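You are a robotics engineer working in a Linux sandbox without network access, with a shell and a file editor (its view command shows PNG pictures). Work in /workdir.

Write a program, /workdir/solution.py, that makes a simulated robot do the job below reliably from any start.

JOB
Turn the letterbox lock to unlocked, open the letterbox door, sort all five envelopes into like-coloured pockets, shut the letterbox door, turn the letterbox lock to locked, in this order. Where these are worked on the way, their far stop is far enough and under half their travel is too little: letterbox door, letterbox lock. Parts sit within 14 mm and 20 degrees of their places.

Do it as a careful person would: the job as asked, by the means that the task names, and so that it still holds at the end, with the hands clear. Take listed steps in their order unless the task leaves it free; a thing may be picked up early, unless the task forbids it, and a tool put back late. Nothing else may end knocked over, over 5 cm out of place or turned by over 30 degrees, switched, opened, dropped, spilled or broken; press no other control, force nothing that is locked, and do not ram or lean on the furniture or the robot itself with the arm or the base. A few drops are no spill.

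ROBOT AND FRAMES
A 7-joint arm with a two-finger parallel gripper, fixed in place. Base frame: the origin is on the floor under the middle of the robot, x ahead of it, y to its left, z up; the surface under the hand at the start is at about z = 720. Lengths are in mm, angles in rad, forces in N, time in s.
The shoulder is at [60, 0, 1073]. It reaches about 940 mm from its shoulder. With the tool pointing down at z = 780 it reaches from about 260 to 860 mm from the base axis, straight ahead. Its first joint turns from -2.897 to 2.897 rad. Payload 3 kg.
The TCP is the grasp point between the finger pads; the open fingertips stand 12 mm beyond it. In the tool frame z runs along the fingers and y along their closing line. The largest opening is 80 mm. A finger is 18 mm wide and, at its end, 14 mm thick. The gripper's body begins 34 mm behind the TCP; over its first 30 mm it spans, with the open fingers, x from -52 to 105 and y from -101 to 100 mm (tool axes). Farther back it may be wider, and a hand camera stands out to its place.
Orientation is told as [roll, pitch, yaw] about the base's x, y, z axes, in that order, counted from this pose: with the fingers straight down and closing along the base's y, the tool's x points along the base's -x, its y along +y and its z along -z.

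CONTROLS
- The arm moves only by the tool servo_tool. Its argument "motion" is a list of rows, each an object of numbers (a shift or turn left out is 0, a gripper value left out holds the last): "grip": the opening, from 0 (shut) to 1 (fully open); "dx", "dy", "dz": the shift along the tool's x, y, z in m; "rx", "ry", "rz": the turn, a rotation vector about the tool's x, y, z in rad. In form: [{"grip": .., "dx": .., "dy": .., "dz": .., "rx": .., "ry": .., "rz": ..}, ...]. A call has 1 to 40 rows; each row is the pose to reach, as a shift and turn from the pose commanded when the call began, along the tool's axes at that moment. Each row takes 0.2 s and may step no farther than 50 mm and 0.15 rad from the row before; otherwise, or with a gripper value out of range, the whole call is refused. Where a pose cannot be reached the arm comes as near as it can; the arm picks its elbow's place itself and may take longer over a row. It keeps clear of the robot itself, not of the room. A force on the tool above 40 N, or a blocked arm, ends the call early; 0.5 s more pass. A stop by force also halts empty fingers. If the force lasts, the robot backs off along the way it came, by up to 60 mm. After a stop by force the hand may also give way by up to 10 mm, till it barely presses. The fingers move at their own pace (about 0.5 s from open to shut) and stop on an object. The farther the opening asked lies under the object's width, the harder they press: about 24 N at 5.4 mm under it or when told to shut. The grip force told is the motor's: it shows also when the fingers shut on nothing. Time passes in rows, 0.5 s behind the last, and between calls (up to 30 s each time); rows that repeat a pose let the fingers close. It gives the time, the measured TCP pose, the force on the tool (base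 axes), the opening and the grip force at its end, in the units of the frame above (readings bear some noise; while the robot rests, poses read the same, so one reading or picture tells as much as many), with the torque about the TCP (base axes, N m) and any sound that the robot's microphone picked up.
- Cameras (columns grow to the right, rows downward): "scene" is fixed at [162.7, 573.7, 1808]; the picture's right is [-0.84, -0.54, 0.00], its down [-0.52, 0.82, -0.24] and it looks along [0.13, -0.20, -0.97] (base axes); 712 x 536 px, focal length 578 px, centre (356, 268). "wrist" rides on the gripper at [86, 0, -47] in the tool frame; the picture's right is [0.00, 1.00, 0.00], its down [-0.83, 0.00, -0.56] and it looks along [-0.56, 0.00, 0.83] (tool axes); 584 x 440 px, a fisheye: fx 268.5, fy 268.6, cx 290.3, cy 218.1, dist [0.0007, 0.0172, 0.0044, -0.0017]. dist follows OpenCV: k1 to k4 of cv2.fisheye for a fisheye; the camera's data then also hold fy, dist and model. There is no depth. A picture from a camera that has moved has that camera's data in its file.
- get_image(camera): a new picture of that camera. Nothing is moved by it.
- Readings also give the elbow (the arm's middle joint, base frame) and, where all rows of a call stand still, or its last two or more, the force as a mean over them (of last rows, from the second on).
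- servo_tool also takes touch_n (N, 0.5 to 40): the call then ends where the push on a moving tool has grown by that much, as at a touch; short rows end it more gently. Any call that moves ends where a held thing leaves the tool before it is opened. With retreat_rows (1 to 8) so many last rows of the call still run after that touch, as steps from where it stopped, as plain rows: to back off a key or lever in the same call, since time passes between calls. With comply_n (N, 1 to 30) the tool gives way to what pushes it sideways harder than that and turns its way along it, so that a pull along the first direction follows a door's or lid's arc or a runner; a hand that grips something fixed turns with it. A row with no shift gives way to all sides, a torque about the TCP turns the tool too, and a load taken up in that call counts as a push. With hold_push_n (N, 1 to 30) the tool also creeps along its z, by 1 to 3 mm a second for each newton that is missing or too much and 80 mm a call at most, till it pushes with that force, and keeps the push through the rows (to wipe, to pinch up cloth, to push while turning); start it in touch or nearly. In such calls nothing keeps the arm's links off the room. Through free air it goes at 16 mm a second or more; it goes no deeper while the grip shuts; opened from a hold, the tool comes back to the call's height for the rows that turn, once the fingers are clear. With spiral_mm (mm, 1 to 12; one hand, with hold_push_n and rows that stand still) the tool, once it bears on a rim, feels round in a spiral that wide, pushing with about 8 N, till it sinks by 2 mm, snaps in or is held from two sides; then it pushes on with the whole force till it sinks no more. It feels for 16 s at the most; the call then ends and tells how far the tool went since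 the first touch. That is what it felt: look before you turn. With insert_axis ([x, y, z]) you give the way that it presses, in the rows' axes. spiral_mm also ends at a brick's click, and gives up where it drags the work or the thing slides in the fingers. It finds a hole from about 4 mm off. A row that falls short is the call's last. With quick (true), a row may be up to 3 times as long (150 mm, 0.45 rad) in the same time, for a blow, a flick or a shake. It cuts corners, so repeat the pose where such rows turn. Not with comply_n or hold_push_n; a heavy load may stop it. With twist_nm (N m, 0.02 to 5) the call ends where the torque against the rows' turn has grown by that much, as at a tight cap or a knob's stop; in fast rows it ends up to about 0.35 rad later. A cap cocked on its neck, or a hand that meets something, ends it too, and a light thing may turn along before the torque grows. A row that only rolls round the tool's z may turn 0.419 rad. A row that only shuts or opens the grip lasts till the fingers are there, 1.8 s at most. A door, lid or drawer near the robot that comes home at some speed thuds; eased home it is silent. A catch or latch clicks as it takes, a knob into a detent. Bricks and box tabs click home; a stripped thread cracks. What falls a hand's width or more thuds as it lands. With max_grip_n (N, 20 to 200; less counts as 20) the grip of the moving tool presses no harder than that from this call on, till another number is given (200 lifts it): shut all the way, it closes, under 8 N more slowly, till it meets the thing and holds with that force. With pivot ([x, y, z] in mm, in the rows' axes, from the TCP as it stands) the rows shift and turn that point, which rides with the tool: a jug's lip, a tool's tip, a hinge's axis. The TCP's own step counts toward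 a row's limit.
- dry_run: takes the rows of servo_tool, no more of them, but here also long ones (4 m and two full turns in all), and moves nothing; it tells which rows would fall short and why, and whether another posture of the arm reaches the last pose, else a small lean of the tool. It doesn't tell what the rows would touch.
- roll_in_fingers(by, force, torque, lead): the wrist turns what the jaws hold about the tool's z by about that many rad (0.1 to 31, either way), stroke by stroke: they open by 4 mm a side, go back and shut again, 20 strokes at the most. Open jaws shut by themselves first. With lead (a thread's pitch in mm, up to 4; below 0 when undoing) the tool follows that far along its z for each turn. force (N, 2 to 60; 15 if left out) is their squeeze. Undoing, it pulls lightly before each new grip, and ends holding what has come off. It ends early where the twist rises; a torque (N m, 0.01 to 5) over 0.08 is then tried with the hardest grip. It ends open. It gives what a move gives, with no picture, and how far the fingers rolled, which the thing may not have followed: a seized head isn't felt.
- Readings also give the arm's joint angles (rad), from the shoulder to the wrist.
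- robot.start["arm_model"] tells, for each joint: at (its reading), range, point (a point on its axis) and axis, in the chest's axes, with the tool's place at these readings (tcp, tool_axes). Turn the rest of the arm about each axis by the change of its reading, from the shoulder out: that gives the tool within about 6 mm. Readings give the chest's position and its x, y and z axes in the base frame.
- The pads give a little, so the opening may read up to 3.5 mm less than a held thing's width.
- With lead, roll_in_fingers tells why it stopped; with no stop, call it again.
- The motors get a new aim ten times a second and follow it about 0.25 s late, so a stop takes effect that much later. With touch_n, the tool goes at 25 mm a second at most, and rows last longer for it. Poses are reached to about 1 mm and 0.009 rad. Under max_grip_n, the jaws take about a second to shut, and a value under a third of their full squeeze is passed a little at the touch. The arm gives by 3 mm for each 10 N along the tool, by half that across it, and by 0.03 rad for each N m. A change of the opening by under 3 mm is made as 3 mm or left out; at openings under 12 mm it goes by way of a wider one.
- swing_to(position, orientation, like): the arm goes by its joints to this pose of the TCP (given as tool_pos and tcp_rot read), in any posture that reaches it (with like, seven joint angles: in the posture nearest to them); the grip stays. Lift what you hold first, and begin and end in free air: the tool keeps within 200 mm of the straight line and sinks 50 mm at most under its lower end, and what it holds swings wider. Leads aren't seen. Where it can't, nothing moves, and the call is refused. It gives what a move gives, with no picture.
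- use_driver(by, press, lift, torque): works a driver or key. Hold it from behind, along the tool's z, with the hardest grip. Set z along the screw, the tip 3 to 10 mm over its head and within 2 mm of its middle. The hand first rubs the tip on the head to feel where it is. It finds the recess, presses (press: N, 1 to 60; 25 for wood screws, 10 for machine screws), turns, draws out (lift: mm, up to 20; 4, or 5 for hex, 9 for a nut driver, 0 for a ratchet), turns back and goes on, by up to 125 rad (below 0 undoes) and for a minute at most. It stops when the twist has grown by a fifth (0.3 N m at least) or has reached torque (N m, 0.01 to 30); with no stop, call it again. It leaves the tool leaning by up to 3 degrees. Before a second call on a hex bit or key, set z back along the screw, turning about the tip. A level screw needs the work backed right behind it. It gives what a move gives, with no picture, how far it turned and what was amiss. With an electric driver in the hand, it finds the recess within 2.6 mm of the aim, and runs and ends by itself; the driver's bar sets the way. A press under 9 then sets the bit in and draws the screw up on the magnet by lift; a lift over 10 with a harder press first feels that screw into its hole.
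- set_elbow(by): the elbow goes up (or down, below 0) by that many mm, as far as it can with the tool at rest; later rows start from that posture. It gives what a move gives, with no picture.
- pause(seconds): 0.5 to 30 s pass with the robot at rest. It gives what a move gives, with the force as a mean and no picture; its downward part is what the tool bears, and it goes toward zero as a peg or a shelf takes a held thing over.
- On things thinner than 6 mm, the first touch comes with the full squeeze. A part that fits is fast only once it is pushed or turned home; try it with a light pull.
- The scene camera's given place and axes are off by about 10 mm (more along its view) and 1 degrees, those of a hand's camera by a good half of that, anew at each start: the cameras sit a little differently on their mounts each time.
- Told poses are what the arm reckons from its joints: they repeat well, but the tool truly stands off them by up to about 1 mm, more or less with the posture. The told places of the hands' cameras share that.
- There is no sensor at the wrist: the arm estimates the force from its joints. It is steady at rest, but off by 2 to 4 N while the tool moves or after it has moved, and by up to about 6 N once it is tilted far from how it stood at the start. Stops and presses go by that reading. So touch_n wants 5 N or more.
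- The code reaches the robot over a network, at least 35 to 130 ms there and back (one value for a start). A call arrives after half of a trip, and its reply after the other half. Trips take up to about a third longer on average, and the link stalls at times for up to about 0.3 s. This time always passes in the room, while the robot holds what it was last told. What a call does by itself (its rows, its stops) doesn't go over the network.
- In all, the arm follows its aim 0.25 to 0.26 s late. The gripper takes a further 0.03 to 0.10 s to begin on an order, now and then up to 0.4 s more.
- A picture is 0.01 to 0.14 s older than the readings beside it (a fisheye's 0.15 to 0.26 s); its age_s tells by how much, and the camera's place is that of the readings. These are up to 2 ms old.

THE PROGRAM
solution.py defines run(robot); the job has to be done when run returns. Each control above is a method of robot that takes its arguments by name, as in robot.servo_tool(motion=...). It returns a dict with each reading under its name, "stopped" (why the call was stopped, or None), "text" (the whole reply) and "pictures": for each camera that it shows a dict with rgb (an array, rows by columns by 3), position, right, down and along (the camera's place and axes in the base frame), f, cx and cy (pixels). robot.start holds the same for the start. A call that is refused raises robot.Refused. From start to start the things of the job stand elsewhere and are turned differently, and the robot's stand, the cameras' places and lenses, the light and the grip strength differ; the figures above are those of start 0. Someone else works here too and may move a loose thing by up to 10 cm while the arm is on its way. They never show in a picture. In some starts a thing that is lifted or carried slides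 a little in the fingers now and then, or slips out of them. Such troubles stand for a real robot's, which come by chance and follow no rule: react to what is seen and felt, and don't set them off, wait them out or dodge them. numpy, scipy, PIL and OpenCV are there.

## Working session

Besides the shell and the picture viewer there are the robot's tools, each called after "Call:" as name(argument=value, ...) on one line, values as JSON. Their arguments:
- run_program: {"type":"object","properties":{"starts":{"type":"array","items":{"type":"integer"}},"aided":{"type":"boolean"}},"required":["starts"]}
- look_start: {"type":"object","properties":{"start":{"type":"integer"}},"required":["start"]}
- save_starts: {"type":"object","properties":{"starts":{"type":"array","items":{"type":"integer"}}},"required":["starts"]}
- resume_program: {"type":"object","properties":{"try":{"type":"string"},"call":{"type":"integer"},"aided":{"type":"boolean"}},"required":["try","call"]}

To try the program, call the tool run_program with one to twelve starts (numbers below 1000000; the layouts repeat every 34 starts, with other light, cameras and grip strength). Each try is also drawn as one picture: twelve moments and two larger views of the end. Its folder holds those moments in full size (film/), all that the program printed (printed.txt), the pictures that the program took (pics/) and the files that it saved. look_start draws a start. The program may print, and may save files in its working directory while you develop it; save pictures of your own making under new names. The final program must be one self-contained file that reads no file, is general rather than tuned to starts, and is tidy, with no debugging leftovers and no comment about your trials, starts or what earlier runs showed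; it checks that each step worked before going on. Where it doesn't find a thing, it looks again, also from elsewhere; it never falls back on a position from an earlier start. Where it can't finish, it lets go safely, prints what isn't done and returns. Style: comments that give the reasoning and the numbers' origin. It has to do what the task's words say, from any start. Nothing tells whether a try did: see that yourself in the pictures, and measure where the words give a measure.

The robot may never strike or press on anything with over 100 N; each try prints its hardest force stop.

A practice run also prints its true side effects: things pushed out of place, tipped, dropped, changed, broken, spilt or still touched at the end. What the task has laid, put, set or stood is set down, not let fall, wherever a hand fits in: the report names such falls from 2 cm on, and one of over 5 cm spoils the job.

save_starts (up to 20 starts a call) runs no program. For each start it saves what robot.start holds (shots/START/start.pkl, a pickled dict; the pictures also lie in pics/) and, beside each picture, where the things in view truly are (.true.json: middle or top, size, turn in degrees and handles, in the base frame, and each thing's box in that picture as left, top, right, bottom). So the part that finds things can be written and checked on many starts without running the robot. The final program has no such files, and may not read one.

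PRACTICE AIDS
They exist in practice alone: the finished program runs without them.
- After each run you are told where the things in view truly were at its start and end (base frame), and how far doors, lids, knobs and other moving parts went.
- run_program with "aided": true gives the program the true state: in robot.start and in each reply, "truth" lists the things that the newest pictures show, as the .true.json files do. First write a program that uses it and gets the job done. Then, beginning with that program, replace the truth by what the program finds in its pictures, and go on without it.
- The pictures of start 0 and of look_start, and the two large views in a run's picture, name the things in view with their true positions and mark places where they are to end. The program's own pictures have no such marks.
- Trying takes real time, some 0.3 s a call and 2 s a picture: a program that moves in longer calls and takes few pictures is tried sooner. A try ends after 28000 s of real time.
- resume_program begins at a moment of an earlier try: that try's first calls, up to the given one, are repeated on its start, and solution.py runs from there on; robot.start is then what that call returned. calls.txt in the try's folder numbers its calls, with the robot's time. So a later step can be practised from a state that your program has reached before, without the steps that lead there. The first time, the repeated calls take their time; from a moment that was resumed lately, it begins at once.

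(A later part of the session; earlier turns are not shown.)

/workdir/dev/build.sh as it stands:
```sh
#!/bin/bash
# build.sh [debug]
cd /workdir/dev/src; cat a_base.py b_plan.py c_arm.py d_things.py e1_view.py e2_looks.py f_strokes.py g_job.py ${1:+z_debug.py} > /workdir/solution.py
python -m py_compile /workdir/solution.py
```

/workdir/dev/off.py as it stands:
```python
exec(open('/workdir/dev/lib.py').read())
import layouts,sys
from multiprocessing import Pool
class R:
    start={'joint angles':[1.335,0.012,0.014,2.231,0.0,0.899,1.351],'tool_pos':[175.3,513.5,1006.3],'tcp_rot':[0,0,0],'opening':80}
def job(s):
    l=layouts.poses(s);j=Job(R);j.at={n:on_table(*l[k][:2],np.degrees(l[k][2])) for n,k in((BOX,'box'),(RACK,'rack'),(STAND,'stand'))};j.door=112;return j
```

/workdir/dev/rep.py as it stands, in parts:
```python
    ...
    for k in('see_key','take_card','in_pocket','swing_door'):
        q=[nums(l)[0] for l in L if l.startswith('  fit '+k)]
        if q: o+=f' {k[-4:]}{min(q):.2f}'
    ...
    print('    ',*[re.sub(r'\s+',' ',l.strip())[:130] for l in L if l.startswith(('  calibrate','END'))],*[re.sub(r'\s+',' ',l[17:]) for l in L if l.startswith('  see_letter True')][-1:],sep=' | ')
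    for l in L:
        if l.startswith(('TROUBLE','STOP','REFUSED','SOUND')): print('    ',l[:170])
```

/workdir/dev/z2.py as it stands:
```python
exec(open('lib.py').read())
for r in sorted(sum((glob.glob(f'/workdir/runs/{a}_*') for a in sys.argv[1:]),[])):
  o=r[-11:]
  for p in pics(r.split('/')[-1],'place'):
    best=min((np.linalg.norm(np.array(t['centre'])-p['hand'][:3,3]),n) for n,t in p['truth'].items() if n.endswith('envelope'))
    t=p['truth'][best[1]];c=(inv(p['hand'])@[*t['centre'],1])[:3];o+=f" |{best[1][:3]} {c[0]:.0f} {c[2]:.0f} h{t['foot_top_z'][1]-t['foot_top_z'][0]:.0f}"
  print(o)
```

```bash
cd /workdir/dev; ./build.sh debug
sed -i "s/for l in L:\$/for l in [l.replace('the force on the tool changed by as much as was asked; the commanded pose now lie','touch').replace('; the commanded pose is now the measured one','') for l in L]:/" rep.py; sed -i "s/q=\[nums(l)\[0\] for l in L if l.startswith('  fit '+k)\]/q=[nums(l)[0] for l in L if l.startswith('  fit '+k)][::1+(k=='see_key')]/" rep.py
```

```text
(no output)
```

Call:
run_program(starts=[25,23,26,38,29,39,40,41,42,43], aided=true)

```text
start 25: the program ran to its end; ended at 771 s after 493 calls; force stops 0; side effects: none; picture: runs/041_start25/film.png
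truly, at the start (base frame, mm): letterbox door middle [467.0, 564.0, 858.0], turned to 0.0 degrees (shut 0.0, open 112.0); sorting rack middle [679.0, 372.0, 776.0], turned -166.0 degrees; red envelope middle [536.0, 158.0, 781.0], turned -56.0 degrees; purple envelope middle [483.0, 123.0, 781.0], turned -56.0 degrees; orange envelope middle [563.0, 176.0, 781.0], turned -56.0 degrees; teal envelope middle [509.0, 140.0, 781.0], turned -56.0 degrees; black key middle [512.0, 526.0, 863.0], turned 59.0 degrees; letterbox middle [490.0, 602.0, 866.0], turned -31.0 degrees; letter stand middle [520.0, 147.0, 738.0], turned -56.0 degrees
truly, at the end (base frame, mm): letterbox lock middle [525.0, 535.0, 863.0], turned to 1.9 degrees (shut 0.0, open 90.0); letterbox door middle [464.0, 564.0, 858.0], turned to 0.0 degrees (shut 0.0, open 112.0); sorting rack middle [679.0, 372.0, 776.0], turned -166.0 degrees; brown envelope middle [470.0, 234.0, 803.0], turned -62.0 degrees; red envelope middle [673.0, 388.0, 796.0], turned -166.0 degrees; purple envelope middle [483.0, 123.0, 781.0], turned -56.0 degrees; orange envelope middle [563.0, 176.0, 781.0], turned -56.0 degrees; teal envelope middle [504.0, 137.0, 781.0], turned -56.0 degrees; black key middle [509.0, 526.0, 863.0], turned 58.0 degrees; letterbox middle [488.0, 602.0, 866.0], turned -32.0 degrees; letter stand middle [520.0, 147.0, 738.0], turned -56.0 degrees
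truly, parts that move: letterbox door turns from 0 (shut) to 112 (open) degrees: 0 at the start, 0 to 112 on the way, 0 at the end; letterbox lock turns from 0 (shut) to 90 (open) degrees: 0 at the start, 0 to 87.9 on the way, 1.9 at the end
LE take_card.locate.views_of measure the stand is not seen 0.28
TROUBLE take_card.locate.views_of measure the stand is not seen 0.23
TROUBLE take_card.locate.views_of measure the stand is not seen 0.32
TROUBLE take_card locate the stand is not seen 0.32
TROUBLE take_card.locate.views_of measure the stand is not seen 0.27
TROUBLE take_card.locate.views_of measure the stand is not seen 0.22
TROUBLE take_card.locate.views_of measure the stand is not seen 0.32
TROUBLE take_card locate the stand is not seen 0.32
TROUBLE take_card.locate.views_of measure the stand is not seen 0.27
TROUBLE take_card.locate.views_of measure the stand is not seen 0.22
TROUBLE take_card.locate.views_of measure the stand is not seen 0.32
TROUBLE take_card locate the stand is not seen 0.32
TROUBLE take_card.locate.views_of measure the stand is not seen 0.27
TROUBLE take_card.locate.views_of measure the stand is not seen 0.22
TROUBLE take_card.locate.views_of measure the stand is not seen 0.32
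TROUBLE take_card locate the stand is not seen 0.32
Not done: sort the orange envelope (the stand is not seen).
TROUBLE take_card.locate.views_of measure the stand is not seen 0.27
TROUBLE take_card.locate.views_of measure the stand is not seen 0.22
TROUBLE take_card.locate.views_of measure the stand is not seen 0.32
TROUBLE take_card locate the stand is not seen 0.32
TROUBLE take_card.locate.views_of measure the stand is not seen 0.28
TROUBLE take_card.locate.views_of measure the stand is not seen 0.23
TROUBLE take_card.locate.views_of measure the stand is not seen 0.32
TROUBLE take_card locate the stand is not seen 0.32
TROUBLE take_card.locate.views_of measure the stand is not seen 0.27
TROUBLE take_card.locate.views_of measure the stand is not seen 0.23
TROUBLE take_card.locate.views_of measure the stand is not seen 0.32
TROUBLE take_card locate the stand is not seen 0.32
TROUBLE take_card.locate.views_of measure the stand is not seen 0.27
TROUBLE take_card.locate.views_of measure the stand is not seen 0.24
TROUBLE take_card.locate.views_of measure the stand is not seen 0.33
TROUBLE take_card locate the stand is not seen 0.33
Not done: sort the teal envelope (the stand is not seen).
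TROUBLE steepen_grip.confirm measure the stand is not seen 0.32
TROUBLE steepen_grip.confirm measure the stand is not seen 0.33
TROUBLE steepen_grip.confirm measure the stand is not seen 0.33
TROUBLE steepen_grip.confirm measure the stand is not seen 0.33
Not done: sort the brown envelope (the stand is not seen).

start 23: the program ran to its end; ended at 655 s after 381 calls; force stops 0; side effects: none; picture: runs/041_start23/film.png
truly, at the start (base frame, mm): letterbox door middle [376.0, 677.0, 858.0], turned to 0.0 degrees (shut 0.0, open 112.0); sorting rack middle [658.0, 499.0, 776.0], turned -162.0 degrees; red envelope middle [409.0, 354.0, 781.0], turned -44.0 degrees; purple envelope middle [364.0, 309.0, 781.0], turned -44.0 degrees; orange envelope middle [431.0, 377.0, 781.0], turned -44.0 degrees; teal envelope middle [387.0, 332.0, 781.0], turned -44.0 degrees; letter stand middle [395.0, 341.0, 738.0], turned -44.0 degrees
truly, at the end (base frame, mm): letterbox lock middle [431.0, 635.0, 863.0], turned to 1.1 degrees (shut 0.0, open 90.0); letterbox door middle [379.0, 676.0, 858.0], turned to 0.2 degrees (shut 0.0, open 112.0); sorting rack middle [658.0, 499.0, 776.0], turned -162.0 degrees; brown envelope middle [644.0, 545.0, 791.0], turned 18.0 degrees; red envelope middle [654.0, 516.0, 796.0], turned -162.0 degrees; purple envelope middle [663.0, 485.0, 806.0], turned -162.0 degrees; orange envelope middle [675.0, 455.0, 816.0], turned -162.0 degrees; teal envelope middle [686.0, 425.0, 826.0], turned -162.0 degrees; black key middle [415.0, 629.0, 863.0], turned 45.0 degrees; letterbox middle [410.0, 708.0, 866.0], turned -44.0 degrees; letter stand middle [396.0, 341.0, 738.0], turned -44.0 degrees
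truly, parts that move: letterbox door turns from 0 (shut) to 112 (open) degrees: 0 at the start, 0 to 112 on the way, 0.2 at the end; letterbox lock turns from 0 (shut) to 90 (open) degrees: 0 at the start, 0 to 88.8 on the way, 1.1 at the end

start 26: the program ran to its end; ended at 708 s after 466 calls; force stops 0; side effects: none; picture: runs/041_start26/film.png
truly, at the start (base frame, mm): letterbox door middle [368.0, 686.0, 858.0], turned to 0.0 degrees (shut 0.0, open 112.0); sorting rack middle [651.0, 493.0, 776.0], turned 130.0 degrees; red envelope middle [585.0, 274.0, 781.0], turned -48.0 degrees; purple envelope middle [538.0, 231.0, 781.0], turned -48.0 degrees; orange envelope middle [609.0, 296.0, 781.0], turned -48.0 degrees; teal envelope middle [561.0, 252.0, 781.0], turned -48.0 degrees; black key middle [381.0, 628.0, 863.0], turned 20.0 degrees; letterbox middle [410.0, 702.0, 866.0], turned -70.0 degrees
truly, at the end (base frame, mm): letterbox lock middle [392.0, 626.0, 863.0], turned to 1.5 degrees (shut 0.0, open 90.0); letterbox door middle [365.0, 687.0, 858.0], turned to 0.1 degrees (shut 0.0, open 112.0); sorting rack middle [651.0, 493.0, 776.0], turned 130.0 degrees; brown envelope middle [526.0, 322.0, 801.0], turned -47.0 degrees; red envelope middle [663.0, 506.0, 796.0], turned -50.0 degrees; purple envelope middle [538.0, 231.0, 781.0], turned -47.0 degrees; orange envelope middle [609.0, 296.0, 781.0], turned -47.0 degrees; teal envelope middle [557.0, 248.0, 781.0], turned -47.0 degrees; black key middle [375.0, 628.0, 863.0], turned 18.0 degrees; letterbox middle [408.0, 701.0, 866.0], turned -72.0 degrees
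truly, parts that move: letterbox door turns from 0 (shut) to 112 (open) degrees: 0 at the start, 0 to 112 on the way, 0.1 at the end; letterbox lock turns from 0 (shut) to 90 (open) degrees: 0 at the start, 0 to 88.9 on the way, 1.5 at the end
LE take_card.locate.views_of measure the stand is not seen 0.28
TROUBLE take_card.locate.views_of measure the stand is not seen 0.22
TROUBLE take_card.locate.views_of measure the stand is not seen 0.32
TROUBLE take_card locate the stand is not seen 0.32
TROUBLE take_card.locate.views_of measure the stand is not seen 0.29
TROUBLE take_card.locate.views_of measure the stand is not seen 0.21
TROUBLE take_card.locate.views_of measure the stand is not seen 0.32
TROUBLE take_card locate the stand is not seen 0.32
TROUBLE take_card.locate.views_of measure the stand is not seen 0.28
TROUBLE take_card.locate.views_of measure the stand is not seen 0.22
TROUBLE take_card.locate.views_of measure the stand is not seen 0.31
TROUBLE take_card locate the stand is not seen 0.31
TROUBLE take_card.locate.views_of measure the stand is not seen 0.29
TROUBLE take_card.locate.views_of measure the stand is not seen 0.22
TROUBLE take_card.locate.views_of measure the stand is not seen 0.33
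TROUBLE take_card locate the stand is not seen 0.33
Not done: sort the orange envelope (the stand is not seen).
TROUBLE take_card.locate.views_of measure the stand is not seen 0.29
TROUBLE take_card.locate.views_of measure the stand is not seen 0.22
TROUBLE take_card.locate.views_of measure the stand is not seen 0.33
TROUBLE take_card locate the stand is not seen 0.33
TROUBLE take_card.locate.views_of measure the stand is not seen 0.29
TROUBLE take_card.locate.views_of measure the stand is not seen 0.24
TROUBLE take_card.locate.views_of measure the stand is not seen 0.31
TROUBLE take_card locate the stand is not seen 0.31
TROUBLE take_card.locate.views_of measure the stand is not seen 0.29
TROUBLE take_card.locate.views_of measure the stand is not seen 0.22
TROUBLE take_card.locate.views_of measure the stand is not seen 0.33
TROUBLE take_card locate the stand is not seen 0.33
TROUBLE take_card.locate.views_of measure the stand is not seen 0.29
TROUBLE take_card.locate.views_of measure the stand is not seen 0.21
TROUBLE take_card.locate.views_of measure the stand is not seen 0.32
TROUBLE take_card locate the stand is not seen 0.32
Not done: sort the teal envelope (the stand is not seen).
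TROUBLE steepen_grip.confirm measure the stand is not seen 0.33
TROUBLE steepen_grip.confirm measure the stand is not seen 0.32
TROUBLE steepen_grip.confirm measure the stand is not seen 0.33
TROUBLE steepen_grip.confirm measure the stand is not seen 0.33
Not done: sort the brown envelope (the stand is not seen).

start 38: the program ran to its end; ended at 726 s after 409 calls; force stops 0; side effects: none; picture: runs/041_start38/film.png
truly, at the start (base frame, mm): letterbox lock middle [355.0, 641.0, 863.0], turned to 0.0 degrees (shut 0.0, open 90.0); letterbox door middle [323.0, 701.0, 858.0], turned to 0.0 degrees (shut 0.0, open 112.0); sorting rack middle [560.0, 536.0, 776.0], turned 46.0 degrees; red envelope middle [351.0, 354.0, 781.0], turned -41.0 degrees; purple envelope middle [309.0, 306.0, 781.0], turned -41.0 degrees; orange envelope middle [372.0, 379.0, 781.0], turned -41.0 degrees; teal envelope middle [330.0, 330.0, 781.0], turned -41.0 degrees; black key middle [337.0, 643.0, 863.0], turned 22.0 degrees; letter stand middle [339.0, 340.0, 738.0], turned -41.0 degrees; letterbox middle [365.0, 717.0, 866.0], turned -68.0 degrees
truly, at the end (base frame, mm): letterbox lock middle [355.0, 641.0, 863.0], turned to 2.5 degrees (shut 0.0, open 90.0); letterbox door middle [324.0, 701.0, 858.0], turned to 0.0 degrees (shut 0.0, open 112.0); sorting rack middle [560.0, 536.0, 776.0], turned 46.0 degrees; brown envelope middle [605.0, 496.0, 791.0], turned 46.0 degrees; red envelope middle [580.0, 518.0, 797.0], turned 46.0 degrees; purple envelope middle [558.0, 543.0, 807.0], turned -134.0 degrees; orange envelope middle [536.0, 565.0, 816.0], turned -134.0 degrees; teal envelope middle [512.0, 586.0, 826.0], turned -134.0 degrees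; black key middle [337.0, 642.0, 863.0], turned 20.0 degrees; letterbox middle [366.0, 717.0, 866.0], turned -69.0 degrees; letter stand middle [339.0, 340.0, 738.0], turned -41.0 degrees
truly, parts that move: letterbox lock turns from 0 (shut) to 90 (open) degrees: 0 at the start, 0 to 87.4 on the way, 2.5 at the end; letterbox door turns from 0 (shut) to 112 (open) degrees: 0 at the start, 0 to 110.5 on the way, 0 at the end; letter scale tare button slides from 0 (shut) to 2 (open) mm: -0 at the start, -0 to -0 on the way, -0 at the end

start 29: the program ran to its end; ended at 691 s after 447 calls; force stops 0; side effects: none; picture: runs/041_start29/film.png
truly, at the start (base frame, mm): letterbox door middle [364.0, 655.0, 858.0], turned to 0.0 degrees (shut 0.0, open 112.0); sorting rack middle [643.0, 489.0, 776.0], turned 10.0 degrees; red envelope middle [401.0, 387.0, 781.0], turned -54.0 degrees; purple envelope middle [349.0, 349.0, 781.0], turned -54.0 degrees; orange envelope middle [427.0, 406.0, 781.0], turned -54.0 degrees; teal envelope middle [375.0, 368.0, 781.0], turned -54.0 degrees; black key middle [373.0, 596.0, 863.0], turned 17.0 degrees; letter stand middle [385.0, 375.0, 738.0], turned -54.0 degrees; letterbox middle [406.0, 668.0, 866.0], turned -73.0 degrees
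truly, at the end (base frame, mm): letterbox lock middle [381.0, 598.0, 863.0], turned to 2.2 degrees (shut 0.0, open 90.0); letterbox door middle [359.0, 661.0, 858.0], turned to 0.0 degrees (shut 0.0, open 112.0); sorting rack middle [643.0, 489.0, 776.0], turned 10.0 degrees; brown envelope middle [323.0, 471.0, 803.0], turned -57.0 degrees; red envelope middle [651.0, 463.0, 796.0], turned 10.0 degrees; purple envelope middle [349.0, 349.0, 781.0], turned -54.0 degrees; orange envelope middle [427.0, 406.0, 781.0], turned -54.0 degrees; teal envelope middle [370.0, 364.0, 781.0], turned -54.0 degrees; black key middle [364.0, 601.0, 863.0], turned 13.0 degrees; letterbox middle [402.0, 671.0, 866.0], turned -77.0 degrees; letter stand middle [385.0, 375.0, 738.0], turned -54.0 degrees
truly, parts that move: letterbox door turns from 0 (shut) to 112 (open) degrees: 0 at the start, 0 to 112 on the way, 0 at the end; letterbox lock turns from 0 (shut) to 90 (open) degrees: 0 at the start, 0 to 86.9 on the way, 2.2 at the end
BLE take_card.locate.views_of measure the stand is not seen 0.31
TROUBLE take_card.locate.views_of measure the stand is not seen 0.22
TROUBLE take_card.locate.views_of measure the stand is not seen 0.28
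TROUBLE take_card locate the stand is not seen 0.28
TROUBLE take_card.locate.views_of measure the stand is not seen 0.31
TROUBLE take_card.locate.views_of measure the stand is not seen 0.22
TROUBLE take_card.locate.views_of measure the stand is not seen 0.27
TROUBLE take_card locate the stand is not seen 0.27
TROUBLE take_card.locate.views_of measure the stand is not seen 0.31
TROUBLE take_card.locate.views_of measure the stand is not seen 0.21
TROUBLE take_card.locate.views_of measure the stand is not seen 0.29
TROUBLE take_card locate the stand is not seen 0.29
TROUBLE take_card.locate.views_of measure the stand is not seen 0.31
TROUBLE take_card.locate.views_of measure the stand is not seen 0.22
TROUBLE take_card.locate.views_of measure the stand is not seen 0.28
TROUBLE take_card locate the stand is not seen 0.28
Not done: sort the orange envelope (the stand is not seen).
TROUBLE take_card.locate.views_of measure the stand is not seen 0.31
TROUBLE take_card.locate.views_of measure the stand is not seen 0.22
TROUBLE take_card.locate.views_of measure the stand is not seen 0.28
TROUBLE take_card locate the stand is not seen 0.28
TROUBLE take_card.locate.views_of measure the stand is not seen 0.31
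TROUBLE take_card.locate.views_of measure the stand is not seen 0.22
TROUBLE take_card.locate.views_of measure the stand is not seen 0.28
TROUBLE take_card locate the stand is not seen 0.28
TROUBLE take_card.locate.views_of measure the stand is not seen 0.31
TROUBLE take_card.locate.views_of measure the stand is not seen 0.22
TROUBLE take_card.locate.views_of measure the stand is not seen 0.27
TROUBLE take_card locate the stand is not seen 0.27
TROUBLE take_card.locate.views_of measure the stand is not seen 0.31
TROUBLE take_card.locate.views_of measure the stand is not seen 0.2
TROUBLE take_card.locate.views_of measure the stand is not seen 0.29
TROUBLE take_card locate the stand is not seen 0.29
Not done: sort the teal envelope (the stand is not seen).
TROUBLE steepen_grip.confirm measure the stand is not seen 0.32
TROUBLE steepen_grip.confirm measure the stand is not seen 0.31
TROUBLE steepen_grip.confirm measure the stand is not seen 0.31
TROUBLE steepen_grip.confirm measure the stand is not seen 0.31
Not done: sort the brown envelope (the stand is not seen).

start 39: the program ran to its end; ended at 756 s after 439 calls; force stops 0; side effects: none; picture: runs/041_start39/film.png
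truly, at the start (base frame, mm): letterbox door middle [416.0, 624.0, 858.0], turned to 0.0 degrees (shut 0.0, open 112.0); sorting rack middle [643.0, 409.0, 776.0], turned -9.0 degrees; brown envelope middle [468.0, 626.0, 832.0], turned -169.0 degrees; red envelope middle [470.0, 215.0, 781.0], turned -54.0 degrees; purple envelope middle [418.0, 177.0, 781.0], turned -54.0 degrees; orange envelope middle [496.0, 234.0, 781.0], turned -54.0 degrees; teal envelope middle [444.0, 196.0, 781.0], turned -54.0 degrees; black key middle [418.0, 565.0, 863.0], turned 11.0 degrees; letter stand middle [454.0, 204.0, 738.0], turned -54.0 degrees; letterbox middle [459.0, 632.0, 866.0], turned -79.0 degrees
truly, at the end (base frame, mm): letterbox lock middle [425.0, 567.0, 863.0], turned to 0.2 degrees (shut 0.0, open 90.0); letterbox door middle [411.0, 633.0, 858.0], turned to 0.1 degrees (shut 0.0, open 112.0); sorting rack middle [643.0, 409.0, 776.0], turned -9.0 degrees; brown envelope middle [635.0, 350.0, 791.0], turned -9.0 degrees; red envelope middle [643.0, 382.0, 796.0], turned -9.0 degrees; purple envelope middle [643.0, 415.0, 806.0], turned -9.0 degrees; orange envelope middle [646.0, 447.0, 816.0], turned -9.0 degrees; teal envelope middle [652.0, 478.0, 826.0], turned -9.0 degrees; black key middle [408.0, 573.0, 863.0], turned 6.0 degrees; letterbox middle [455.0, 638.0, 866.0], turned -84.0 degrees
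truly, parts that move: letterbox door turns from 0 (shut) to 112 (open) degrees: 0 at the start, 0 to 112 on the way, 0.1 at the end; letterbox lock turns from 0 (shut) to 90 (open) degrees: 0 at the start, 0 to 89.3 on the way, 0.2 at the end
TROUBLE open_door swing_door the door stays at 108 degrees 0.5

start 40: the program ran to its end; ended at 317 s after 191 calls; force stops 0; side effects: none; picture: runs/041_start40/film.png
truly, at the start (base frame, mm): letterbox door middle [318.0, 712.0, 858.0], turned to 0.0 degrees (shut 0.0, open 112.0); sorting rack middle [603.0, 531.0, 776.0], turned -19.0 degrees; red envelope middle [422.0, 410.0, 781.0], turned -32.0 degrees; purple envelope middle [387.0, 356.0, 781.0], turned -32.0 degrees; orange envelope middle [439.0, 437.0, 781.0], turned -32.0 degrees; teal envelope middle [404.0, 383.0, 781.0], turned -32.0 degrees; letter stand middle [411.0, 394.0, 738.0], turned -32.0 degrees
truly, at the end (base frame, mm): letterbox lock middle [149.0, 808.0, 855.0], turned to 89.0 degrees (shut 0.0, open 90.0); letterbox door middle [209.0, 808.0, 858.0], turned to 112.0 degrees (shut 0.0, open 112.0); sorting rack middle [603.0, 531.0, 776.0], turned -19.0 degrees; brown envelope middle [369.0, 720.0, 832.0], turned -165.0 degrees; red envelope middle [422.0, 410.0, 781.0], turned -32.0 degrees; purple envelope middle [387.0, 356.0, 781.0], turned -32.0 degrees; orange envelope middle [439.0, 437.0, 781.0], turned -32.0 degrees; teal envelope middle [404.0, 383.0, 781.0], turned -32.0 degrees; letterbox middle [360.0, 727.0, 866.0], turned -75.0 degrees; letter stand middle [411.0, 394.0, 738.0], turned -32.0 degrees
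truly, parts that move: letterbox door turns from 0 (shut) to 112 (open) degrees: 0 at the start, 0 to 112 on the way, 112 at the end; letterbox lock turns from 0 (shut) to 90 (open) degrees: 0 at the start, 0 to 89 on the way, 89 at the end
TROUBLE open_door swing_door the open door is not seen 0.32
TROUBLE open_door swing_door the open door is not seen 0.3
TROUBLE open_door swing_door the open door is not seen 0.33
TROUBLE open_door swing_door the open door is not seen 0.3
Not done: open the door (the open door is not seen).
Not begun: sort the red envelope, sort the purple envelope, sort the orange envelope, sort the teal envelope, sort the brown envelope, shut the door, lock the letterbox.

start 41: the program ran to its end; ended at 708 s after 461 calls; force stops 0; side effects: none; picture: runs/041_start41/film.png
truly, at the start (base frame, mm): letterbox door middle [310.0, 549.0, 858.0], turned to 0.0 degrees (shut 0.0, open 112.0); sorting rack middle [563.0, 358.0, 776.0], turned 130.0 degrees; brown envelope middle [358.0, 570.0, 832.0], turned -147.0 degrees; red envelope middle [413.0, 240.0, 781.0], turned -54.0 degrees; purple envelope middle [361.0, 202.0, 781.0], turned -54.0 degrees; orange envelope middle [439.0, 259.0, 781.0], turned -54.0 degrees; teal envelope middle [387.0, 221.0, 781.0], turned -54.0 degrees; black key middle [334.0, 495.0, 863.0], turned 33.0 degrees; letterbox middle [348.0, 573.0, 866.0], turned -57.0 degrees; letter stand middle [397.0, 229.0, 738.0], turned -54.0 degrees
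truly, at the end (base frame, mm): letterbox lock middle [344.0, 499.0, 863.0], turned to 2.0 degrees (shut 0.0, open 90.0); letterbox door middle [304.0, 553.0, 858.0], turned to 0.0 degrees (shut 0.0, open 112.0); sorting rack middle [563.0, 358.0, 776.0], turned 130.0 degrees; brown envelope middle [354.0, 301.0, 801.0], turned -54.0 degrees; red envelope middle [580.0, 379.0, 796.0], turned 130.0 degrees; purple envelope middle [361.0, 202.0, 781.0], turned -54.0 degrees; orange envelope middle [439.0, 259.0, 781.0], turned -54.0 degrees; teal envelope middle [382.0, 217.0, 781.0], turned -54.0 degrees; black key middle [327.0, 497.0, 863.0], turned 31.0 degrees; letterbox middle [343.0, 576.0, 866.0], turned -60.0 degrees; letter stand middle [397.0, 229.0, 738.0], turned -54.0 degrees
truly, parts that move: letterbox door turns from 0 (shut) to 112 (open) degrees: 0 at the start, 0 to 112 on the way, 0 at the end; letterbox lock turns from 0 (shut) to 90 (open) degrees: 0 at the start, 0 to 87.8 on the way, 2 at the end
).
TROUBLE take_card.locate.views_of measure the stand is not seen 0.28
TROUBLE take_card.locate.views_of measure the stand is not seen 0.23
TROUBLE take_card.locate.views_of measure the stand is not seen 0.28
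TROUBLE take_card locate the stand is not seen 0.28
TROUBLE take_card.locate.views_of measure the stand is not seen 0.28
TROUBLE take_card.locate.views_of measure the stand is not seen 0.2
TROUBLE take_card.locate.views_of measure the stand is not seen 0.3
TROUBLE take_card locate the stand is not seen 0.3
TROUBLE take_card.locate.views_of measure the stand is not seen 0.28
TROUBLE take_card.locate.views_of measure the stand is not seen 0.21
TROUBLE take_card.locate.views_of measure the stand is not seen 0.29
TROUBLE take_card locate the stand is not seen 0.29
TROUBLE take_card.locate.views_of measure the stand is not seen 0.27
TROUBLE take_card.locate.views_of measure the stand is not seen 0.21
TROUBLE take_card.locate.views_of measure the stand is not seen 0.29
TROUBLE take_card locate the stand is not seen 0.29
Not done: sort the orange envelope (the stand is not seen).
TROUBLE take_card.locate.views_of measure the stand is not seen 0.28
TROUBLE take_card.locate.views_of measure the stand is not seen 0.22
TROUBLE take_card.locate.views_of measure the stand is not seen 0.29
TROUBLE take_card locate the stand is not seen 0.29
TROUBLE take_card.locate.views_of measure the stand is not seen 0.28
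TROUBLE take_card.locate.views_of measure the stand is not seen 0.21
TROUBLE take_card.locate.views_of measure the stand is not seen 0.28
TROUBLE take_card locate the stand is not seen 0.28
TROUBLE take_card.locate.views_of measure the stand is not seen 0.29
TROUBLE take_card.locate.views_of measure the stand is not seen 0.21
TROUBLE take_card.locate.views_of measure the stand is not seen 0.3
TROUBLE take_card locate the stand is not seen 0.3
TROUBLE take_card.locate.views_of measure the stand is not seen 0.27
TROUBLE take_card.locate.views_of measure the stand is not seen 0.21
TROUBLE take_card.locate.views_of measure the stand is not seen 0.28
TROUBLE take_card locate the stand is not seen 0.28
Not done: sort the teal envelope (the stand is not seen).
TROUBLE steepen_grip.confirm measure the stand is not seen 0.3
TROUBLE steepen_grip.confirm measure the stand is not seen 0.31
TROUBLE steepen_grip.confirm measure the stand is not seen 0.3
TROUBLE steepen_grip.confirm measure the stand is not seen 0.3
Not done: sort the brown envelope (the stand is not seen).

start 42: the program ran to its end; ended at 759 s after 437 calls; force stops 0; side effects: none; picture: runs/041_start42/film.png
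truly, at the start (base frame, mm): letterbox lock middle [323.0, 505.0, 863.0], turned to 0.0 degrees (shut 0.0, open 90.0); letterbox door middle [260.0, 529.0, 858.0], turned to 0.0 degrees (shut 0.0, open 112.0); sorting rack middle [561.0, 373.0, 776.0], turned -62.0 degrees; brown envelope middle [291.0, 572.0, 832.0], turned -117.0 degrees; red envelope middle [426.0, 196.0, 781.0], turned -70.0 degrees; purple envelope middle [366.0, 174.0, 781.0], turned -70.0 degrees; orange envelope middle [456.0, 207.0, 781.0], turned -70.0 degrees; teal envelope middle [396.0, 185.0, 781.0], turned -70.0 degrees; black key middle [308.0, 495.0, 863.0], turned 63.0 degrees; letterbox middle [281.0, 569.0, 866.0], turned -27.0 degrees; letter stand middle [408.0, 189.0, 738.0], turned -70.0 degrees
truly, at the end (base frame, mm): letterbox lock middle [325.0, 506.0, 863.0], turned to 0.6 degrees (shut 0.0, open 90.0); letterbox door middle [262.0, 530.0, 858.0], turned to 0.0 degrees (shut 0.0, open 112.0); sorting rack middle [561.0, 373.0, 776.0], turned -62.0 degrees; brown envelope middle [507.0, 347.0, 791.0], turned 118.0 degrees; red envelope middle [539.0, 358.0, 797.0], turned -62.0 degrees; purple envelope middle [565.0, 377.0, 807.0], turned -62.0 degrees; orange envelope middle [594.0, 393.0, 817.0], turned -62.0 degrees; teal envelope middle [621.0, 409.0, 826.0], turned -62.0 degrees; black key middle [311.0, 496.0, 863.0], turned 63.0 degrees; letterbox middle [282.0, 570.0, 866.0], turned -27.0 degrees; letter stand middle [406.0, 189.0, 738.0], turned -71.0 degrees
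truly, parts that move: letterbox lock turns from 0 (shut) to 90 (open) degrees: 0 at the start, 0 to 89.3 on the way, 0.6 at the end; letterbox door turns from 0 (shut) to 112 (open) degrees: 0 at the start, 0 to 112 on the way, 0 at the end

start 43: the program ran to its end; ended at 535 s after 363 calls; force stops 0; side effects: none; picture: runs/041_start43/film.png
truly, at the start (base frame, mm): letterbox lock middle [454.0, 592.0, 863.0], turned to 0.0 degrees (shut 0.0, open 90.0); letterbox door middle [390.0, 614.0, 858.0], turned to 0.0 degrees (shut 0.0, open 112.0); sorting rack middle [686.0, 497.0, 776.0], turned 120.0 degrees; red envelope middle [480.0, 265.0, 781.0], turned -71.0 degrees; purple envelope middle [419.0, 244.0, 781.0], turned -71.0 degrees; orange envelope middle [510.0, 275.0, 781.0], turned -71.0 degrees; teal envelope middle [449.0, 254.0, 781.0], turned -71.0 degrees; letter stand middle [461.0, 258.0, 738.0], turned -71.0 degrees; black key middle [440.0, 581.0, 863.0], turned 65.0 degrees; letterbox middle [409.0, 654.0, 866.0], turned -25.0 degrees
truly, at the end (base frame, mm): letterbox lock middle [213.0, 543.0, 855.0], turned to 87.9 degrees (shut 0.0, open 90.0); letterbox door middle [251.0, 589.0, 858.0], turned to 112.0 degrees (shut 0.0, open 112.0); sorting rack middle [686.0, 497.0, 776.0], turned 120.0 degrees; brown envelope middle [420.0, 657.0, 832.0], turned -114.0 degrees; red envelope middle [701.0, 505.0, 796.0], turned 120.0 degrees; purple envelope middle [420.0, 244.0, 781.0], turned -71.0 degrees; orange envelope middle [510.0, 275.0, 781.0], turned -71.0 degrees; teal envelope middle [446.0, 253.0, 781.0], turned -71.0 degrees; letterbox middle [410.0, 654.0, 866.0], turned -24.0 degrees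; letter stand middle [462.0, 258.0, 738.0], turned -71.0 degrees
truly, parts that move: letterbox lock turns from 0 (shut) to 90 (open) degrees: 0 at the start, 0 to 87.9 on the way, 87.9 at the end; letterbox door turns from 0 (shut) to 112 (open) degrees: 0 at the start, 0 to 112 on the way, 112 at the end
sure the stand is not seen 0.26
TROUBLE take_card.locate.views_of measure the stand is not seen 0.21
TROUBLE take_card.locate.views_of measure the stand is not seen 0.3
TROUBLE take_card locate the stand is not seen 0.3
TROUBLE take_card.locate.views_of measure the stand is not seen 0.26
TROUBLE take_card.locate.views_of measure the stand is not seen 0.22
TROUBLE take_card.locate.views_of measure the stand is not seen 0.29
TROUBLE take_card locate the stand is not seen 0.29
TROUBLE take_card.locate.views_of measure the stand is not seen 0.26
TROUBLE take_card.locate.views_of measure the stand is not seen 0.23
TROUBLE take_card.locate.views_of measure the stand is not seen 0.3
TROUBLE take_card locate the stand is not seen 0.3
TROUBLE take_card.locate.views_of measure the stand is not seen 0.25
TROUBLE take_card.locate.views_of measure the stand is not seen 0.23
TROUBLE take_card.locate.views_of measure the stand is not seen 0.29
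TROUBLE take_card locate the stand is not seen 0.29
Not done: sort the orange envelope (the stand is not seen).
TROUBLE take_card.locate.views_of measure the stand is not seen 0.26
TROUBLE take_card.locate.views_of measure the stand is not seen 0.21
TROUBLE take_card.locate.views_of measure the stand is not seen 0.29
TROUBLE take_card locate the stand is not seen 0.29
TROUBLE take_card.locate.views_of measure the stand is not seen 0.26
TROUBLE take_card.locate.views_of measure the stand is not seen 0.21
TROUBLE take_card.locate.views_of measure the stand is not seen 0.3
TROUBLE take_card locate the stand is not seen 0.3
TROUBLE take_card.locate.views_of measure the stand is not seen 0.25
TROUBLE take_card.locate.views_of measure the stand is not seen 0.21
TROUBLE take_card.locate.views_of measure the stand is not seen 0.3
TROUBLE take_card locate the stand is not seen 0.3
TROUBLE take_card.locate.views_of measure the stand is not seen 0.25
TROUBLE take_card.locate.views_of measure the stand is not seen 0.22
TROUBLE take_card.locate.views_of measure the stand is not seen 0.3
TROUBLE take_card locate the stand is not seen 0.3
Not done: sort the teal envelope (the stand is not seen).
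TROUBLE take_letter enter the letterbox is out of reach 0.22
TROUBLE take_letter enter the letterbox is out of reach 0.21
TROUBLE take_letter enter the letterbox is out of reach 0.21
TROUBLE take_letter enter the letterbox is out of reach 0.23
Not done: sort the brown envelope (the letterbox is out of reach).
Not begun: shut the door, lock the letterbox.
```

```bash
cd /workdir/dev; wc -l src/*.py; cat build.sh; cat src/z_debug.py 2>/dev/null || cat z_debug.py
```

```text
   99 src/a_base.py
  207 src/b_plan.py
  111 src/c_arm.py
   61 src/d_things.py
  145 src/e1_view.py
  131 src/e2_looks.py
  137 src/f_strokes.py
  505 src/g_job.py
   83 src/z_debug.py
 1479 total
#!/bin/bash
# build.sh [debug]
cd /workdir/dev/src; cat a_base.py b_plan.py c_arm.py d_things.py e1_view.py e2_looks.py f_strokes.py g_job.py ${1:+z_debug.py} > /workdir/solution.py
python -m py_compile /workdir/solution.py


# ---------------- debug wrapper (practice only)
import pickle,sys,time,traceback
TRUTH={};N=[0];J=[None]
np.set_printoptions(precision=1,suppress=True,linewidth=200)
def log(*a): print(*a,file=open('log.txt','a'))
def _upd(r):
    tr=r.get('truth')
    if tr:
        for t in (tr['things'] if isinstance(tr,dict) else tr): TRUTH[t['name']]=t
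def caller(k=2):
    return '.'.join(f.name for f in traceback.extract_stack() if f.name not in('caller','attempt','run','w','_look','<module>','<lambda>','_run','sort','find_things') and 'solution' in f.filename)
def state():
    t=TRUTH;b=t.get('letterbox',{})
    return f"t{J[0].arm.reply['time_s']:.0f} op{J[0].arm.opening} box{b.get('centre')} {b.get('yaw')} {b.get('tilt')} door {t.get('letterbox door',{}).get('now')} lock {t.get('letterbox lock',{}).get('now')}"
class Spy:
    def __init__(s,r): s.r=r;s.start=r.start;s.Refused=r.Refused;_upd(r.start)
    def __getattr__(s,n):
        def f(**k):
            try: r=getattr(s.r,n)(**k)
            except s.r.Refused as e: log('REFUSED',n,str(e)[:150]);raise
            _upd(r)
            if r.get('stopped'): log('STOP',caller(),r['stopped'][:100],r.get('wrist_force'),r.get('tool_pos'))
            if r.get('sound'): log('SOUND',caller(),r['sound'])
            if n=='get_image': s.pic=dict(r['pictures'][k['camera']])
            return r
        return f
_lk=Job.look
def _look(s):
    v=_lk(s);p=s.robot.pic;tag=caller().replace('.','-').replace('_','');im=p.pop('rgb');n=f'v{N[0]:02d}_{tag}_wrist';N[0]+=1
    p.update(T=s.arm.told,q=s.arm.joints,opening=s.arm.opening,truth=dict(TRUTH),pose=v.pose,at=dict(s.at),hand=s.arm.pose,door=s.door,untaken=list(s.untaken),side=s.side)
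    cv2.imwrite(n+'.png',im[...,::-1]);pickle.dump(p,open(n+'.pkl','wb'));log('look',n[:-6],state());return v
Job.look=_look
LAST=[0]
_fit=fit
def fit(*a,**k):
    r=_fit(*a,**k);LAST[0]=r[1]
    if sys._getframe(1).f_code.co_name not in('track','<genexpr>','<listcomp>'): log('  fit',sys._getframe(1).f_code.co_name,round(r[1],2))
    return r
_track=track
def track(*a,**k):
    r=_track(*a,**k);LAST[0]=r[1]
    if sys._getframe(1).f_code.co_name=='place': log('  placetrack',round(r[1],2),np.round(apart(r[0],a[2]),1))
    return r
def terr(s,name):
    b=TRUTH.get({BOX:'letterbox',RACK:'sorting rack',STAND:'letter stand'}[name])
    if not b or name not in s.at: return ''
    D=inv(on_table(*b['centre'][:2],b['yaw']))@s.at[name];return f'err{D[:3,3]} {yaw_of(D):.1f}'
def lerr(s):
    e=TRUTH.get('brown envelope')
    if not e: return ''
    return f"corner{s.letter[:3,3]} err{(inv(s.at[BOX]@s.letter@shift(-60,-115))@[*e['centre'],1])[:3]} tilt {e['tilt']} lean {np.degrees(np.arcsin(-s.letter[2,2])):.1f} slew {np.degrees(np.arctan2(-s.letter[0,2],-s.letter[1,2])):.1f}"
def wrap(name,after):
    f=getattr(Job,name)
    def w(s,*a,**k):
        try: r=f(s,*a,**k)
        except Trouble as e:
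            if not getattr(e,'said',0): e.said=1;log('TROUBLE',caller(),name,e,round(LAST[0],2));print('TROUBLE',caller(),name,e,round(LAST[0],2))
            raise
        if after: log('  '+name,after(s,r,*a))
        return r
    setattr(Job,name,w)
wrap('measure',lambda s,r,n,*a:f'{n} q{LAST[0]:.2f} moved {r:.1f} {terr(s,n)} door {s.door:.1f}')
wrap('survey',lambda s,r:[terr(s,n) for n in s.at])
wrap('calibrate',lambda s,r:f'{terr(s,BOX)} mount{s.mount[:3,3]} offs{np.degrees(s.arm.offsets)*10}')
wrap('see_key',lambda s,r:f'out {s.key_out:.1f} key {s.key:.1f}')
wrap('see_letter',lambda s,r,*a:f'{r} {lerr(s)}')
wrap('work_key',lambda s,r,*a:state());wrap('swing_door',lambda s,r,*a:state());wrap('choose_side',lambda s,r:s.side)
wrap('enter',lambda s,r,*a:f'{caller()} {r}')
for n in 'set_lock open_door take_card take_letter steepen_grip place sort locate confirm check_hold back_off put_down'.split(): wrap(n,None)
_bw=Job.best_way_in
def bw(s,*a):
    r=_bw(s,*a)
    if sys._getframe(1).f_code.co_name not in('take_card','choose_side'): log('  way',a[0],round(r[0],1),r[1:])
    return r
Job.best_way_in=bw
_in=Job.__init__
def init(s,robot): J[0]=s;_in(s,robot)
Job.__init__=init
_run=run
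def run(robot):
    t=time.process_time();_run(Spy(robot));log('END',state(),'cpu',round(time.process_time()-t))
```

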